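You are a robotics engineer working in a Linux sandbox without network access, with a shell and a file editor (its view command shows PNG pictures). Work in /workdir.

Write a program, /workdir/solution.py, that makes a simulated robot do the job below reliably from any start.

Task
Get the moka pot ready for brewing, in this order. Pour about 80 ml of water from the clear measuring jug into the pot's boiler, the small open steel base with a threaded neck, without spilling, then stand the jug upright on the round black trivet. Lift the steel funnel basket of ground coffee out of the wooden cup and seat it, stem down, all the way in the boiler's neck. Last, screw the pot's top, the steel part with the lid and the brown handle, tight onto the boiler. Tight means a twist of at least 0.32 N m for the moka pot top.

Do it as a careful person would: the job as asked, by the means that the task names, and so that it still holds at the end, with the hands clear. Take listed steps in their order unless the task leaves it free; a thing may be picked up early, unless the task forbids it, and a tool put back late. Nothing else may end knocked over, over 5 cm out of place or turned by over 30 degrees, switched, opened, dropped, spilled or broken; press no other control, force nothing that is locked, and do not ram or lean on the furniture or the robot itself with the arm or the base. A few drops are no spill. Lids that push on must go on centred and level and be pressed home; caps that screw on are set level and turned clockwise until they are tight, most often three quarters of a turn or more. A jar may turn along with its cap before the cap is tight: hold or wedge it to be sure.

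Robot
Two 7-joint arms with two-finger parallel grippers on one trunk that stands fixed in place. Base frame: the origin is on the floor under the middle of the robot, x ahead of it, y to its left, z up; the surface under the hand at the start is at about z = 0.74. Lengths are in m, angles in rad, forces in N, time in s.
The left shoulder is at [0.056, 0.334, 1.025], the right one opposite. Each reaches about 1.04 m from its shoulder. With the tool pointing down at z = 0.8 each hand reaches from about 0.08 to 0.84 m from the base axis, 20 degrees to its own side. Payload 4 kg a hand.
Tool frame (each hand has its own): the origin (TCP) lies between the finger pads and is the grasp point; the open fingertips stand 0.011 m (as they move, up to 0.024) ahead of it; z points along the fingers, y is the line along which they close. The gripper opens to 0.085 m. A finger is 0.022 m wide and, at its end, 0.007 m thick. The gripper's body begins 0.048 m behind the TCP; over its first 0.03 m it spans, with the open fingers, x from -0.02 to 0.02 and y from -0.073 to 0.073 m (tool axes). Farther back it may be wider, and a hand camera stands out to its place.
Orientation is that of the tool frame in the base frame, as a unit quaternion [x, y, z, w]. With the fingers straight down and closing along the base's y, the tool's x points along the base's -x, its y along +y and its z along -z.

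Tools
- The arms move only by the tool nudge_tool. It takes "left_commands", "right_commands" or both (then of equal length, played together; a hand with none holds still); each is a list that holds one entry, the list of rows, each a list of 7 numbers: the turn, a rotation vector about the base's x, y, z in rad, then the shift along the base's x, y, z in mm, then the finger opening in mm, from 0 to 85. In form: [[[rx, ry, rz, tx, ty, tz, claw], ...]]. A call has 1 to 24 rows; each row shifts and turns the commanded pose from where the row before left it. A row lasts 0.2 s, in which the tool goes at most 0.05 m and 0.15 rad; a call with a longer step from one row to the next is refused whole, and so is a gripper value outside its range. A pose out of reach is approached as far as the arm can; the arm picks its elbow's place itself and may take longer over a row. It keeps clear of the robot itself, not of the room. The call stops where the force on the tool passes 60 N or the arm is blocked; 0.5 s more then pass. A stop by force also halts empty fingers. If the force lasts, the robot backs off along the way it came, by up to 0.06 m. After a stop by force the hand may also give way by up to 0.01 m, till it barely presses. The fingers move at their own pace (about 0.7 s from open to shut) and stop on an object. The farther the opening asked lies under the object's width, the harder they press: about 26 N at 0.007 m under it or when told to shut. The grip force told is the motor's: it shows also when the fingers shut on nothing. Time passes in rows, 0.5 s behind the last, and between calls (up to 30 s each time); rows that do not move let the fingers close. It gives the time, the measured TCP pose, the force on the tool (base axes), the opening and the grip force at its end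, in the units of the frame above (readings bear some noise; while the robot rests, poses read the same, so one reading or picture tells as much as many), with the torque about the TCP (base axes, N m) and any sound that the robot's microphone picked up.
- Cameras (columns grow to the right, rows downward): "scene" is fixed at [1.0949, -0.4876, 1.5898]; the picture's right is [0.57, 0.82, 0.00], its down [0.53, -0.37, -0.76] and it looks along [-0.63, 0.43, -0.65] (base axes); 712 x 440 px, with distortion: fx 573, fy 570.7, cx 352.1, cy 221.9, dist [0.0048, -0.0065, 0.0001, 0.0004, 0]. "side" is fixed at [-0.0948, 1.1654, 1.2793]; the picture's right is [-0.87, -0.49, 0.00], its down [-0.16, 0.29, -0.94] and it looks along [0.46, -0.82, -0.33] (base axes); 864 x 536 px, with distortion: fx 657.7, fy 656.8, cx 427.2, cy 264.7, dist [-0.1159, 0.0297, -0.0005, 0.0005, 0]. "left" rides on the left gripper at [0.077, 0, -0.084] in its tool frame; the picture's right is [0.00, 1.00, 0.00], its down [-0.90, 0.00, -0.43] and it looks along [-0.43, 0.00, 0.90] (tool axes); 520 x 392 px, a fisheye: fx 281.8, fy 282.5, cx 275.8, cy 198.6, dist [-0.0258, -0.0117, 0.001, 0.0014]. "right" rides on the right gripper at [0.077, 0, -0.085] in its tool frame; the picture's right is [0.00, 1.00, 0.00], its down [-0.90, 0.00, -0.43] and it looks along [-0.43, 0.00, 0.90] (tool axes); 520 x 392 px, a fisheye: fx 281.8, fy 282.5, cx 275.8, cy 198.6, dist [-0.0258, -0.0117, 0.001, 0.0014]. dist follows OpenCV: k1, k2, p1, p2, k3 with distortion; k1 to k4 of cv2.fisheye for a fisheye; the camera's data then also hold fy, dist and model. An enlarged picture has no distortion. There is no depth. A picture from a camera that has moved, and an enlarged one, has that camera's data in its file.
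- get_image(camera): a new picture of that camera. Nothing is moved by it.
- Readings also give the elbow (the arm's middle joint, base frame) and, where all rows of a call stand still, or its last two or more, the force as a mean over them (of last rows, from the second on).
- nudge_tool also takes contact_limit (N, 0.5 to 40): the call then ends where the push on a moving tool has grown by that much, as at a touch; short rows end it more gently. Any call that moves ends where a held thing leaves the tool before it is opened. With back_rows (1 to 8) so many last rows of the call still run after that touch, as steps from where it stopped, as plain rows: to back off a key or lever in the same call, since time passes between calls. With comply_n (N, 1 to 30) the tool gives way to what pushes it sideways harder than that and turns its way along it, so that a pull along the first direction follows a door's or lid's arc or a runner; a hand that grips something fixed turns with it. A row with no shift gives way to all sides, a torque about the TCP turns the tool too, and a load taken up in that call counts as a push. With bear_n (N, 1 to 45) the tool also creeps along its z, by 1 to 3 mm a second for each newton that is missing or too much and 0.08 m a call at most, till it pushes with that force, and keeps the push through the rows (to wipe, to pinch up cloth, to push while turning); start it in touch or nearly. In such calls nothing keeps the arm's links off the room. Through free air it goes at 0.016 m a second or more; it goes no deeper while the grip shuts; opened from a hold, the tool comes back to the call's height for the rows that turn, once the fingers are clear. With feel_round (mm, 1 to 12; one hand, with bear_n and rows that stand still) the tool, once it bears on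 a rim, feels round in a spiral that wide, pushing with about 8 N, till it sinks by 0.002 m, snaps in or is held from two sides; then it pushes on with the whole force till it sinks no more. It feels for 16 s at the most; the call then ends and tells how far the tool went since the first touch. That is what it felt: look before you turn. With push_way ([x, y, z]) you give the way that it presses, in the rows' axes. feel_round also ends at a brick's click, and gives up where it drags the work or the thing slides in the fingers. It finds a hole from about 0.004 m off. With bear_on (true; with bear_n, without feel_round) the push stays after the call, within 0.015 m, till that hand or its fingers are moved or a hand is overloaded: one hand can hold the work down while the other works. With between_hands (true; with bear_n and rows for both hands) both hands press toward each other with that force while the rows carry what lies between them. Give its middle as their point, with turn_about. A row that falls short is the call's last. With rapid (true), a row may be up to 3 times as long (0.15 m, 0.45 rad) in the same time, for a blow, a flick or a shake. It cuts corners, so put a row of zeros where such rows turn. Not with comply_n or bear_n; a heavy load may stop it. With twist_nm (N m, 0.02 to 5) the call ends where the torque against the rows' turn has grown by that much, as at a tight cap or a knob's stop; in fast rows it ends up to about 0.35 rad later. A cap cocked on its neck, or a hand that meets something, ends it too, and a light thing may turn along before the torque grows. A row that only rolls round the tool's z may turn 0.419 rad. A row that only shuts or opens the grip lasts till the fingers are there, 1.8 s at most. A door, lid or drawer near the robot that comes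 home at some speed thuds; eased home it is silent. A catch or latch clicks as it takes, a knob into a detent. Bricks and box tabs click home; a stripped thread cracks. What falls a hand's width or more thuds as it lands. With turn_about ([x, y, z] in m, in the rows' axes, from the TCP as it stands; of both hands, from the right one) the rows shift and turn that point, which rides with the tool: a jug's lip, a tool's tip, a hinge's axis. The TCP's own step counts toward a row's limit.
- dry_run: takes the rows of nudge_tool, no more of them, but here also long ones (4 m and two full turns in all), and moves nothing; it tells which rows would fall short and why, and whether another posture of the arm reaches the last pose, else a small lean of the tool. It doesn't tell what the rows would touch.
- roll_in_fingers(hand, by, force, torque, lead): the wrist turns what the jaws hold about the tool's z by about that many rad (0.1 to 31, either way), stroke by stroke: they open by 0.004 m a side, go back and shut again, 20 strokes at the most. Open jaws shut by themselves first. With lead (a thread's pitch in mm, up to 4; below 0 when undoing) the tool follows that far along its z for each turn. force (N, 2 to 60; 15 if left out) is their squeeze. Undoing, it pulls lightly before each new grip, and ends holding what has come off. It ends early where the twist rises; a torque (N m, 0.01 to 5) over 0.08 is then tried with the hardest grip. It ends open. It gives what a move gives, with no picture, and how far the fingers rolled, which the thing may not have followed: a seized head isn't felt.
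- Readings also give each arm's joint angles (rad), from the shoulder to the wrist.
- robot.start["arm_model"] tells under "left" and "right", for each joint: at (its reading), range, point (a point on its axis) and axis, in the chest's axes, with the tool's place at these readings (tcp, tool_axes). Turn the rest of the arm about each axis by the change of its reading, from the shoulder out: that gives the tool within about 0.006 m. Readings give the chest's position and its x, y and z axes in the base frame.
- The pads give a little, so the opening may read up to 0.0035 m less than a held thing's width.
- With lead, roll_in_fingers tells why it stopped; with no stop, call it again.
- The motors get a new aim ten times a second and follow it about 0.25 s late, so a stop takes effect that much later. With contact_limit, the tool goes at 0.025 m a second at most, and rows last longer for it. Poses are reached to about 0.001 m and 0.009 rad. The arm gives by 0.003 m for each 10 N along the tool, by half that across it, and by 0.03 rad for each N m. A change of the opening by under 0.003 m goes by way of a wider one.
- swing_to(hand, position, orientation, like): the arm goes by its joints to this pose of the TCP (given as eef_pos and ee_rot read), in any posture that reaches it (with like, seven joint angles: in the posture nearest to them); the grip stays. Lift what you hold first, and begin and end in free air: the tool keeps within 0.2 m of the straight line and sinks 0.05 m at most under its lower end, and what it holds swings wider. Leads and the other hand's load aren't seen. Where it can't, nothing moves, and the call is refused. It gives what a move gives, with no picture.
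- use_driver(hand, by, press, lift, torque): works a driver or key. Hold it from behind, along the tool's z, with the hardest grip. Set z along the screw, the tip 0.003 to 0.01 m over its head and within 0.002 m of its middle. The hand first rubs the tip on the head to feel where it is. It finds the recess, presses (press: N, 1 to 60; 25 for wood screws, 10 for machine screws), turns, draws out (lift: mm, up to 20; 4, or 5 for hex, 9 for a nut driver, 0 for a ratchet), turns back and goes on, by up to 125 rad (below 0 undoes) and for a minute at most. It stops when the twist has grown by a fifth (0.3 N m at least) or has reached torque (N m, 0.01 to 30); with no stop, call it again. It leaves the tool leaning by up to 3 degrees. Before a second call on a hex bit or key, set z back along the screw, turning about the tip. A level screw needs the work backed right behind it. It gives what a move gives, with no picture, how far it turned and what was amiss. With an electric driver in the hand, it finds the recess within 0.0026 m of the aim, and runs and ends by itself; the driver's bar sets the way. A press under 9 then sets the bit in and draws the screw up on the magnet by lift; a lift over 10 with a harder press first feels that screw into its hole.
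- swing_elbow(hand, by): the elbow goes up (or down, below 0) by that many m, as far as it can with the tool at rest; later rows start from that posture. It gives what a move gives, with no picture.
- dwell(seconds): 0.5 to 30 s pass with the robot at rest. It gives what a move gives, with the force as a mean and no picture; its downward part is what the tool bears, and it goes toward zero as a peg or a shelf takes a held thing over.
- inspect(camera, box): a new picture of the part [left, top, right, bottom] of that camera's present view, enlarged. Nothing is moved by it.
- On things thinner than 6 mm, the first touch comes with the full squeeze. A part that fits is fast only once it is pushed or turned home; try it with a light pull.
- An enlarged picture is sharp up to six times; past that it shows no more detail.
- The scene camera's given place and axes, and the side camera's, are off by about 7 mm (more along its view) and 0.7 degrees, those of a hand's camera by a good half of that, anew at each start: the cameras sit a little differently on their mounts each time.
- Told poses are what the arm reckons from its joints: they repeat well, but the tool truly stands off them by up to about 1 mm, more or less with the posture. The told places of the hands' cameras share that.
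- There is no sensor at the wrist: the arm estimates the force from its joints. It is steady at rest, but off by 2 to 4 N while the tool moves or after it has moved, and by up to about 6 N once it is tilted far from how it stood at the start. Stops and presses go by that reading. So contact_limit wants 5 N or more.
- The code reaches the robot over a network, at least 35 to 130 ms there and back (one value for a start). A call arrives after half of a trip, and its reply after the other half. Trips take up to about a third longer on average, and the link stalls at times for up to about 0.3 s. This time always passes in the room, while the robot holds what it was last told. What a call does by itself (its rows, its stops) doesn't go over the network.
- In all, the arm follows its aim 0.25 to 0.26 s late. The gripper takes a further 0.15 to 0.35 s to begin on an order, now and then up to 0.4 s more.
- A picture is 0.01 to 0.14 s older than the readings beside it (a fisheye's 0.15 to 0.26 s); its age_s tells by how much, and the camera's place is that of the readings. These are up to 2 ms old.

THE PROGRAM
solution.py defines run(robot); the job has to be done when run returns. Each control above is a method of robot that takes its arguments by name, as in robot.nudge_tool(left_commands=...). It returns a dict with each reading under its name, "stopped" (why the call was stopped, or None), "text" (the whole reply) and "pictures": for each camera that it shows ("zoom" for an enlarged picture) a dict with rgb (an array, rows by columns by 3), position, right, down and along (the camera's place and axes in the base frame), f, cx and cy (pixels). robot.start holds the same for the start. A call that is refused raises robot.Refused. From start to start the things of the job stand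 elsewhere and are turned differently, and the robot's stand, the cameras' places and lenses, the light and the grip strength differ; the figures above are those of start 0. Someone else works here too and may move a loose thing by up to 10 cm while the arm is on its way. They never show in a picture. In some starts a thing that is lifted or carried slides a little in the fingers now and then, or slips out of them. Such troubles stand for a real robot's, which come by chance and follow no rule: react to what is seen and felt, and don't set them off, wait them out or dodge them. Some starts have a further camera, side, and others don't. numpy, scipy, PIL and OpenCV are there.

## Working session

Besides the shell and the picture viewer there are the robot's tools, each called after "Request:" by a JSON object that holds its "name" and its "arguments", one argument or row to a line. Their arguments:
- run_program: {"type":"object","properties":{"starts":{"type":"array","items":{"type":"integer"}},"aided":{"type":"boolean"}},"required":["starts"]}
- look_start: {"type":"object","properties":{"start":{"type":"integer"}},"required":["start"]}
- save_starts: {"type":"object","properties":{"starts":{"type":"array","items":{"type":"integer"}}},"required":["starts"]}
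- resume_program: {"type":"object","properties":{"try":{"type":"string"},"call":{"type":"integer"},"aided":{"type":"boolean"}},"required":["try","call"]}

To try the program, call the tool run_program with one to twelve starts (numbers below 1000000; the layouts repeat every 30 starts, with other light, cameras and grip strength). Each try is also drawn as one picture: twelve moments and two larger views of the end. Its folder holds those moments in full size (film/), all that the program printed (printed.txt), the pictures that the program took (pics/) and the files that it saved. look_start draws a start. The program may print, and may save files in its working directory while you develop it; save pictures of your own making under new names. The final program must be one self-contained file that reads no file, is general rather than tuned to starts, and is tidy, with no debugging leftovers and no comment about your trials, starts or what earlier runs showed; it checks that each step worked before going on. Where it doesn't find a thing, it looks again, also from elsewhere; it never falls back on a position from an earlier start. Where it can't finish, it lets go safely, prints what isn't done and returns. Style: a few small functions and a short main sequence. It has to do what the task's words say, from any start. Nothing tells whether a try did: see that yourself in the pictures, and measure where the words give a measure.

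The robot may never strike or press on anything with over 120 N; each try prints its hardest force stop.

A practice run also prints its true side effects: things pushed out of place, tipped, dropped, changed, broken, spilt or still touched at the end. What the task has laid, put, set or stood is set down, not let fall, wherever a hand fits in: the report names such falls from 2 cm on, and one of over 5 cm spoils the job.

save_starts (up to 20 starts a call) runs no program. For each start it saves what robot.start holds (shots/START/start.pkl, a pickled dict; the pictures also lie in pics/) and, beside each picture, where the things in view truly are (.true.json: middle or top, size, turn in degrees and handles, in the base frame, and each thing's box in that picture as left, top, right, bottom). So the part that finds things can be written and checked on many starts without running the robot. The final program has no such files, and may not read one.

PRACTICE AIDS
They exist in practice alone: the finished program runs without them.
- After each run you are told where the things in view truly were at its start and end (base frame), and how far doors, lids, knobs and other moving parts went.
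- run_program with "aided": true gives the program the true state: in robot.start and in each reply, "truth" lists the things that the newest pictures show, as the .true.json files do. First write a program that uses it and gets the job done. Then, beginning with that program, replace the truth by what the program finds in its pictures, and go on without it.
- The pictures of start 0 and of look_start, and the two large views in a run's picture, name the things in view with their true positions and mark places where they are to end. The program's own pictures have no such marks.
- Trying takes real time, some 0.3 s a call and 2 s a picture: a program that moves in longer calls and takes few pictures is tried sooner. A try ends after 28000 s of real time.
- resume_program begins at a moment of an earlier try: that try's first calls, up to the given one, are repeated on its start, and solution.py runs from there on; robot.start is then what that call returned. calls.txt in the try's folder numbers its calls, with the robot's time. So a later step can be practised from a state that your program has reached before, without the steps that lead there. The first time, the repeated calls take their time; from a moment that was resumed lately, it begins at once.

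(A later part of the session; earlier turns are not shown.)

Request:
{"name": "run_program", "arguments": {
  "starts": [324,329,320],
  "aided": true
}}

```text
start 324: the program ran to its end; ended at 120 s after 60 calls; force stops 0; side effects: none; picture: runs/055_start324/film.png
truly, at the start (base frame, m): measuring jug middle [0.36, -0.204, 0.812], turned 160.0 degrees; moka boiler middle [0.438, 0.153, 0.771], turned -120.0 degrees; trivet top [0.419, 0.334, 0.754], turned 131.0 degrees; coffee funnel basket middle [0.792, 0.104, 0.8], turned -33.0 degrees; moka boiler neck top [0.44, 0.156, 0.746], turned 7.0 degrees; moka pot lid middle [0.58, -0.15, 0.836], turned to -0.0 degrees (shut 0.0, open 112.0); moka pot top middle [0.58, -0.131, 0.787], turned -90.0 degrees; trivet middle [0.419, 0.334, 0.747], turned 131.0 degrees; jar lid middle [0.781, 0.208, 0.863], turned 8.0 degrees; coffee bean jar middle [0.781, 0.208, 0.805], turned 8.0 degrees; steel measuring spoon middle [0.587, -0.333, 0.743], turned 75.0 degrees
truly, at the end (base frame, m): measuring jug middle [0.359, -0.213, 0.812], turned 179.0 degrees; moka boiler middle [0.453, 0.16, 0.771], turned -120.0 degrees; trivet top [0.419, 0.334, 0.754], turned 131.0 degrees; coffee funnel basket middle [0.792, 0.104, 0.8], turned -33.0 degrees; moka boiler neck top [0.454, 0.162, 0.746], turned 6.0 degrees; moka pot lid middle [0.58, -0.15, 0.836], turned to -0.0 degrees (shut 0.0, open 112.0); steel measuring spoon middle [0.587, -0.333, 0.743], turned 75.0 degrees; moka pot top middle [0.58, -0.131, 0.787], turned -90.0 degrees; battery milk frother middle [0.575, -0.549, 0.753], turned -90.0 degrees; teaspoon middle [0.645, -0.44, 0.747], turned -80.0 degrees
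truly, parts that move: moka pot lid turns from 0 (shut) to 112 (open) degrees: -0 at the start, -0 to -0 on the way, -0 at the end; frother switch slides from 0 (shut) to 8 (open) mm: 0 at the start, 0 to 0 on the way, 0 at the end
shut w 0.0128 tilt 0.6 0 yaw -1 -1 off [-0.6 -0.7  2.2] [0. 0. 0.] [0. 0. 0.] strain 0.73
lift w 0.0132 tilt 0.3 2 yaw -1 0 off [-2.9  1.  -1.3] [ 1.4 -0.1 -6. ] [ 0.23  0.19 -0.13] strain 0.74
azimuth 20 0.17700752582462775
wait w 0.0116 tilt 0.1 2 yaw 20 23 off [-2.3  3.1  0.4] [ 1.1  0.7 -4.6] [-0.22  0.29 -0.11] strain 0.78
55 w 0.0108 tilt 54.6 52 yaw 20 26 off [ 1.1 -4.   6.5] [ 2.1  0.3 -5.2] [ 0.1  -0.1   0.01] strain 0.77
back w 0.0112 tilt 0.2 4 yaw 21 25 off [-2.8 -3.5  0.7] [ 1.6  1.8 -5.9] [ 0.09  0.55 -0.13] strain 0.78
home w 0.0104 tilt 0.0 6 yaw -1 3 off [-2.1 -2.2  3.2] [ 1.5 -0.6 -4.7] [-0.03  0.23 -0.19] strain 0.75
wait w 0.0096 tilt 0.0 7 yaw 20 24 off [-1.4 -1.8  6.4] [ 1.5  0.1 -5.3] [-0.02  0.43 -0.3 ] strain 0.78
55 w 0.0096 tilt 54.6 57 yaw 21 29 off [-1.8 -2.5  6.9] [ 0.9  1.1 -6. ] [ 0.33  0.18 -0.28] strain 0.77
back w 0.0096 tilt 0.5 7 yaw 20 24 off [-1.3 -2.4  6. ] [ 2.1  1.1 -5.3] [-0.1   0.32 -0.12] strain 0.78
home w 0.01 tilt 0.2 7 yaw -1 3 off [-1.7 -2.5  6. ] [ 1.4  0.6 -4.7] [-0.05  0.15  0.06] strain 0.74
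down w 0.0096 tilt 1.2 1 yaw -2 -1 off [-0.6 -3.8  7.3] [-0.3  0.3  1.4] [-0.04 -0.38  0.11] strain 0.73
left w 0.024 tilt 0.8 0 yaw -1 -1 off [-2.8 55.6  6. ] [ 2.   0.7 -0.1] [-0.19 -0.15  0.11] strain 0.78

start 329: the program ran to its end; ended at 116 s after 60 calls; force stops 0; side effects: none; picture: runs/055_start329/film.png
truly, at the start (base frame, m): measuring jug middle [0.434, -0.223, 0.812], turned 22.0 degrees; moka boiler middle [0.367, 0.195, 0.771], turned -160.0 degrees; trivet top [0.527, 0.509, 0.754], turned -99.0 degrees; coffee funnel basket middle [0.842, 0.154, 0.8], turned -33.0 degrees; moka boiler neck top [0.37, 0.196, 0.746], turned -34.0 degrees; moka pot lid middle [0.63, -0.1, 0.836], turned to -0.0 degrees (shut 0.0, open 112.0); trivet middle [0.527, 0.509, 0.747], turned -99.0 degrees; moka pot top middle [0.63, -0.081, 0.787], turned -90.0 degrees; jar lid middle [0.831, 0.258, 0.863], turned 8.0 degrees
truly, at the end (base frame, m): measuring jug middle [0.4, -0.223, 0.812], turned 171.0 degrees; moka boiler middle [0.382, 0.203, 0.771], turned -163.0 degrees; trivet top [0.527, 0.509, 0.754], turned -99.0 degrees; coffee funnel basket middle [0.842, 0.154, 0.8], turned -33.0 degrees; moka boiler neck top [0.385, 0.204, 0.746], turned -37.0 degrees; steel measuring spoon middle [0.637, -0.283, 0.743], turned 75.0 degrees; moka pot lid middle [0.63, -0.1, 0.836], turned to -0.0 degrees (shut 0.0, open 112.0); moka pot top middle [0.63, -0.081, 0.787], turned -90.0 degrees; battery milk frother middle [0.625, -0.499, 0.753], turned -90.0 degrees; frother switch middle [0.625, -0.51, 0.769], slid to 0.0 (shut 0.0, open 0.008); teaspoon middle [0.695, -0.39, 0.747], turned -80.0 degrees
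truly, parts that move: moka pot lid turns from 0 (shut) to 112 (open) degrees: -0 at the start, -0 to -0 on the way, -0 at the end; frother switch slides from 0 (shut) to 8 (open) mm: 0 at the start, 0 to 0 on the way, 0 at the end
shut w 0.0128 tilt 0.7 0 yaw -12 -12 off [-0.5  1.4  1.7] [0. 0. 0.] [0. 0. 0.] strain 0.74
lift w 0.0132 tilt 0.0 2 yaw -12 -11 off [-3.8  2.9 -2.6] [-0.5  2.2 -6.6] [ 0.45 -0.06 -0.21] strain 0.8
azimuth 30 0.1686644855922282
wait w 0.0132 tilt 0.2 3 yaw 30 32 off [-4.3  2.8 -3.5] [ 0.8  0.5 -2.3] [-0.63  0.41  0.61] strain 0.76
55 w 0.0112 tilt 54.8 51 yaw 30 35 off [3.6 4.2 7.1] [ 2.   0.4 -1.5] [-0.48 -0.08  0.71] strain 0.77
back w 0.012 tilt 0.4 3 yaw 30 34 off [-3.   5.8 -1.9] [ 1.5 -1.4 -0.3] [-0.73  0.25  0.5 ] strain 0.76
home w 0.012 tilt 0.1 2 yaw -12 -8 off [-2.5  5.6 -1.2] [ 2.2  0.3 -4.5] [0.07 0.17 0.17] strain 0.79
wait w 0.012 tilt 0.0 3 yaw 30 33 off [-3.6  4.9 -1.3] [ 0.8  0.8 -1.3] [-0.74  0.17  0.55] strain 0.76
55 w 0.0108 tilt 54.6 52 yaw 30 35 off [2.5 1.8 6.7] [ 1.1  1.9 -1.5] [-0.54  0.11  0.45] strain 0.77
back w 0.0116 tilt 0.7 4 yaw 30 34 off [-3.2  2.6 -0.9] [ 0.7  1.4 -1.4] [-0.77  0.33  0.58] strain 0.76
home w 0.0116 tilt 0.3 3 yaw -12 -8 off [-3.2  2.9 -1.6] [ 1.4  2.2 -3.7] [0.09 0.14 0.3 ] strain 0.8
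down w 0.0112 tilt 1.2 1 yaw -12 -9 off [-0.2  2.   3.2] [ 1.9  1.4 -0.8] [ 0.13 -0.13  0.04] strain 0.72
left w 0.024 tilt 1.0 0 yaw -12 -9 off [-2.1 63.3  1.2] [ 0.3  0.7 -1.3] [ 0.31 -0.28 -0.13] strain 0.74

start 320: the program ran to its end; ended at 105 s after 61 calls; force stops 0; side effects: none; picture: runs/055_start320/film.png
truly, at the start (base frame, m): measuring jug middle [0.412, -0.278, 0.812], turned -10.0 degrees; moka boiler middle [0.417, -0.015, 0.771], turned -4.0 degrees; trivet top [0.35, 0.446, 0.754], turned -87.0 degrees; coffee funnel basket middle [0.792, 0.104, 0.8], turned -33.0 degrees; moka boiler neck top [0.414, -0.015, 0.746], turned 123.0 degrees; moka pot lid middle [0.58, -0.15, 0.836], turned to -0.0 degrees (shut 0.0, open 112.0); moka pot top middle [0.58, -0.131, 0.787], turned -90.0 degrees; steel measuring spoon middle [0.587, -0.333, 0.743], turned 75.0 degrees; trivet middle [0.35, 0.446, 0.747], turned -87.0 degrees; jar lid middle [0.781, 0.208, 0.863], turned 8.0 degrees
truly, at the end (base frame, m): measuring jug middle [0.384, -0.269, 0.812], turned 175.0 degrees; moka boiler middle [0.434, -0.008, 0.771], turned -8.0 degrees; trivet top [0.35, 0.446, 0.754], turned -87.0 degrees; coffee funnel basket middle [0.792, 0.104, 0.8], turned -33.0 degrees; moka boiler neck top [0.431, -0.007, 0.746], turned 119.0 degrees; steel measuring spoon middle [0.587, -0.333, 0.743], turned 75.0 degrees; moka pot lid middle [0.58, -0.15, 0.836], turned to -0.0 degrees (shut 0.0, open 112.0); moka pot top middle [0.58, -0.131, 0.787], turned -90.0 degrees; battery milk frother middle [0.575, -0.549, 0.753], turned -90.0 degrees; frother switch middle [0.575, -0.56, 0.769], slid to 0.0 (shut 0.0, open 0.008); teaspoon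 middle [0.645, -0.44, 0.747], turned -80.0 degrees
truly, parts that move: moka pot lid turns from 0 (shut) to 112 (open) degrees: -0 at the start, -0 to -0 on the way, -0 at the end; frother switch slides from 0 (shut) to 8 (open) mm: 0 at the start, 0 to 0 on the way, 0 at the end; frother whisk turns from 0 (shut) to 360 (open) degrees: -0 at the start, -0 to -0 on the way, -0 at the end
shut w 0.0132 tilt 0.8 0 yaw -8 -8 off [-0.  -0.1  2. ] [0. 0. 0.] [0. 0. 0.] strain 0.74
lift w 0.0132 tilt 0.0 1 yaw -8 -8 off [0.5 0.2 1.9] [-0.3  0.3 -3.7] [-0.04  0.21 -0.24] strain 0.75
azimuth 30 0.33100842015960874
wait w 0.0132 tilt 0.3 2 yaw 30 31 off [-0.9  4.  -0.5] [-0.5  0.6 -1.7] [-0.59  0.   -0.14] strain 0.76
55 w 0.0111 tilt 54.5 49 yaw 30 34 off [ 2.9  5.9 10.2] [-1.5  0.8 -3.6] [-0.22 -0.11 -0.21] strain 0.82
back w 0.0123 tilt 0.6 3 yaw 30 33 off [-1.6  6.7 -0.2] [-0.9  0.  -1.5] [-0.44 -0.02 -0.13] strain 0.76
home w 0.012 tilt 0.1 2 yaw -8 -5 off [-1.2  5.6  1.3] [ 0.3 -1.6 -5. ] [ 0.07  0.   -0.04] strain 0.75
wait w 0.012 tilt 0.3 2 yaw 30 33 off [-1.3  5.8  0.3] [-2.3  1.5 -2.5] [-0.43  0.09 -0.26] strain 0.76
55 w 0.0108 tilt 54.6 52 yaw 30 34 off [2.5 2.8 7.6] [-1.5  0.3 -2. ] [-0.41 -0.35 -0.27] strain 0.82
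back w 0.0117 tilt 0.5 3 yaw 30 33 off [-1.1  1.   0.5] [ 0.   1.2 -2.4] [-0.38  0.01  0.02] strain 0.76
home w 0.0117 tilt 0.2 2 yaw -8 -5 off [-1.2  1.5  0.6] [ 2.1 -0.3 -4.5] [0.04 0.19 0.12] strain 0.75
down w 0.0111 tilt 0.9 0 yaw -8 -5 off [0.5 2.4 3.2] [-1.6 -0.9 -1.4] [ 0.13  0.01 -0.37] strain 0.74
left w 0.0237 tilt 0.3 0 yaw -8 -5 off [-0.7 61.2  1.3] [-0.1 -0.4  0.5] [ 0.1  -0.29 -0.12] strain 0.79
```

```bash
cd /workdir && ls runs/055_start324/pics | tr '\n' ' '; cat dev/mont.py; ls runs/055_start324/film
```

```text
000_left.json 000_left.png 000_right.json 000_right.png 000_scene.json 000_scene.png 000_side.json 000_side.png 006_zoom.json 006_zoom.png 020_zoom.json 020_zoom.png 021_right.json 021_right.png 025_right.json 025_right.png 027_right.json 027_right.png 028_scene.json 028_scene.png 031_right.json 031_right.png 035_right.json 035_right.png 036_scene.json 036_scene.png 041_right.json 041_right.png 044_right.json 044_right.png 045_scene.json 045_scene.png 048_right.json 048_right.png 053_right.json 053_right.png 058_right.json 058_right.png 061_right.json 061_right.png 063_right.json 063_right.png 069_right.json 069_right.png 071_right.json 071_right.png 076_right.json 076_right.png import sys, cv2, numpy as np
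cols,w=int(sys.argv[1]),int(sys.argv[2]); ims=[]
for f in sys.argv[3:]:
    im=cv2.imread(f); im=cv2.resize(im,(w,int(w*im.shape[0]/im.shape[1])),interpolation=cv2.INTER_CUBIC)
    cv2.putText(im,f.split('/')[-1],(4,16),0,0.5,(0,255,255),1); ims.append(im)
h=max(i.shape[0] for i in ims); ims=[np.pad(i,((0,h-i.shape[0]),(0,0),(0,0))) for i in ims]
while len(ims)%cols: ims.append(np.zeros_like(ims[0]))
cv2.imwrite('/tmp/m.png',np.vstack([np.hstack(ims[k:k+cols]) for k in range(0,len(ims),cols)]))
00_0s.png
01_26s.png
02_39s.png
03_47s.png
04_57s.png
05_63s.png
06_75s.png
07_80s.png
08_92s.png
09_99s.png
10_111s.png
11_120s.png
```

```bash
cd /workdir && P=runs/055_start324/pics; python dev/mont.py 3 620 $P/025_right.png $P/027_right.png $P/031_right.png $P/044_right.png $P/036_scene.png $P/045_scene.png
```

```text
(no output)
```

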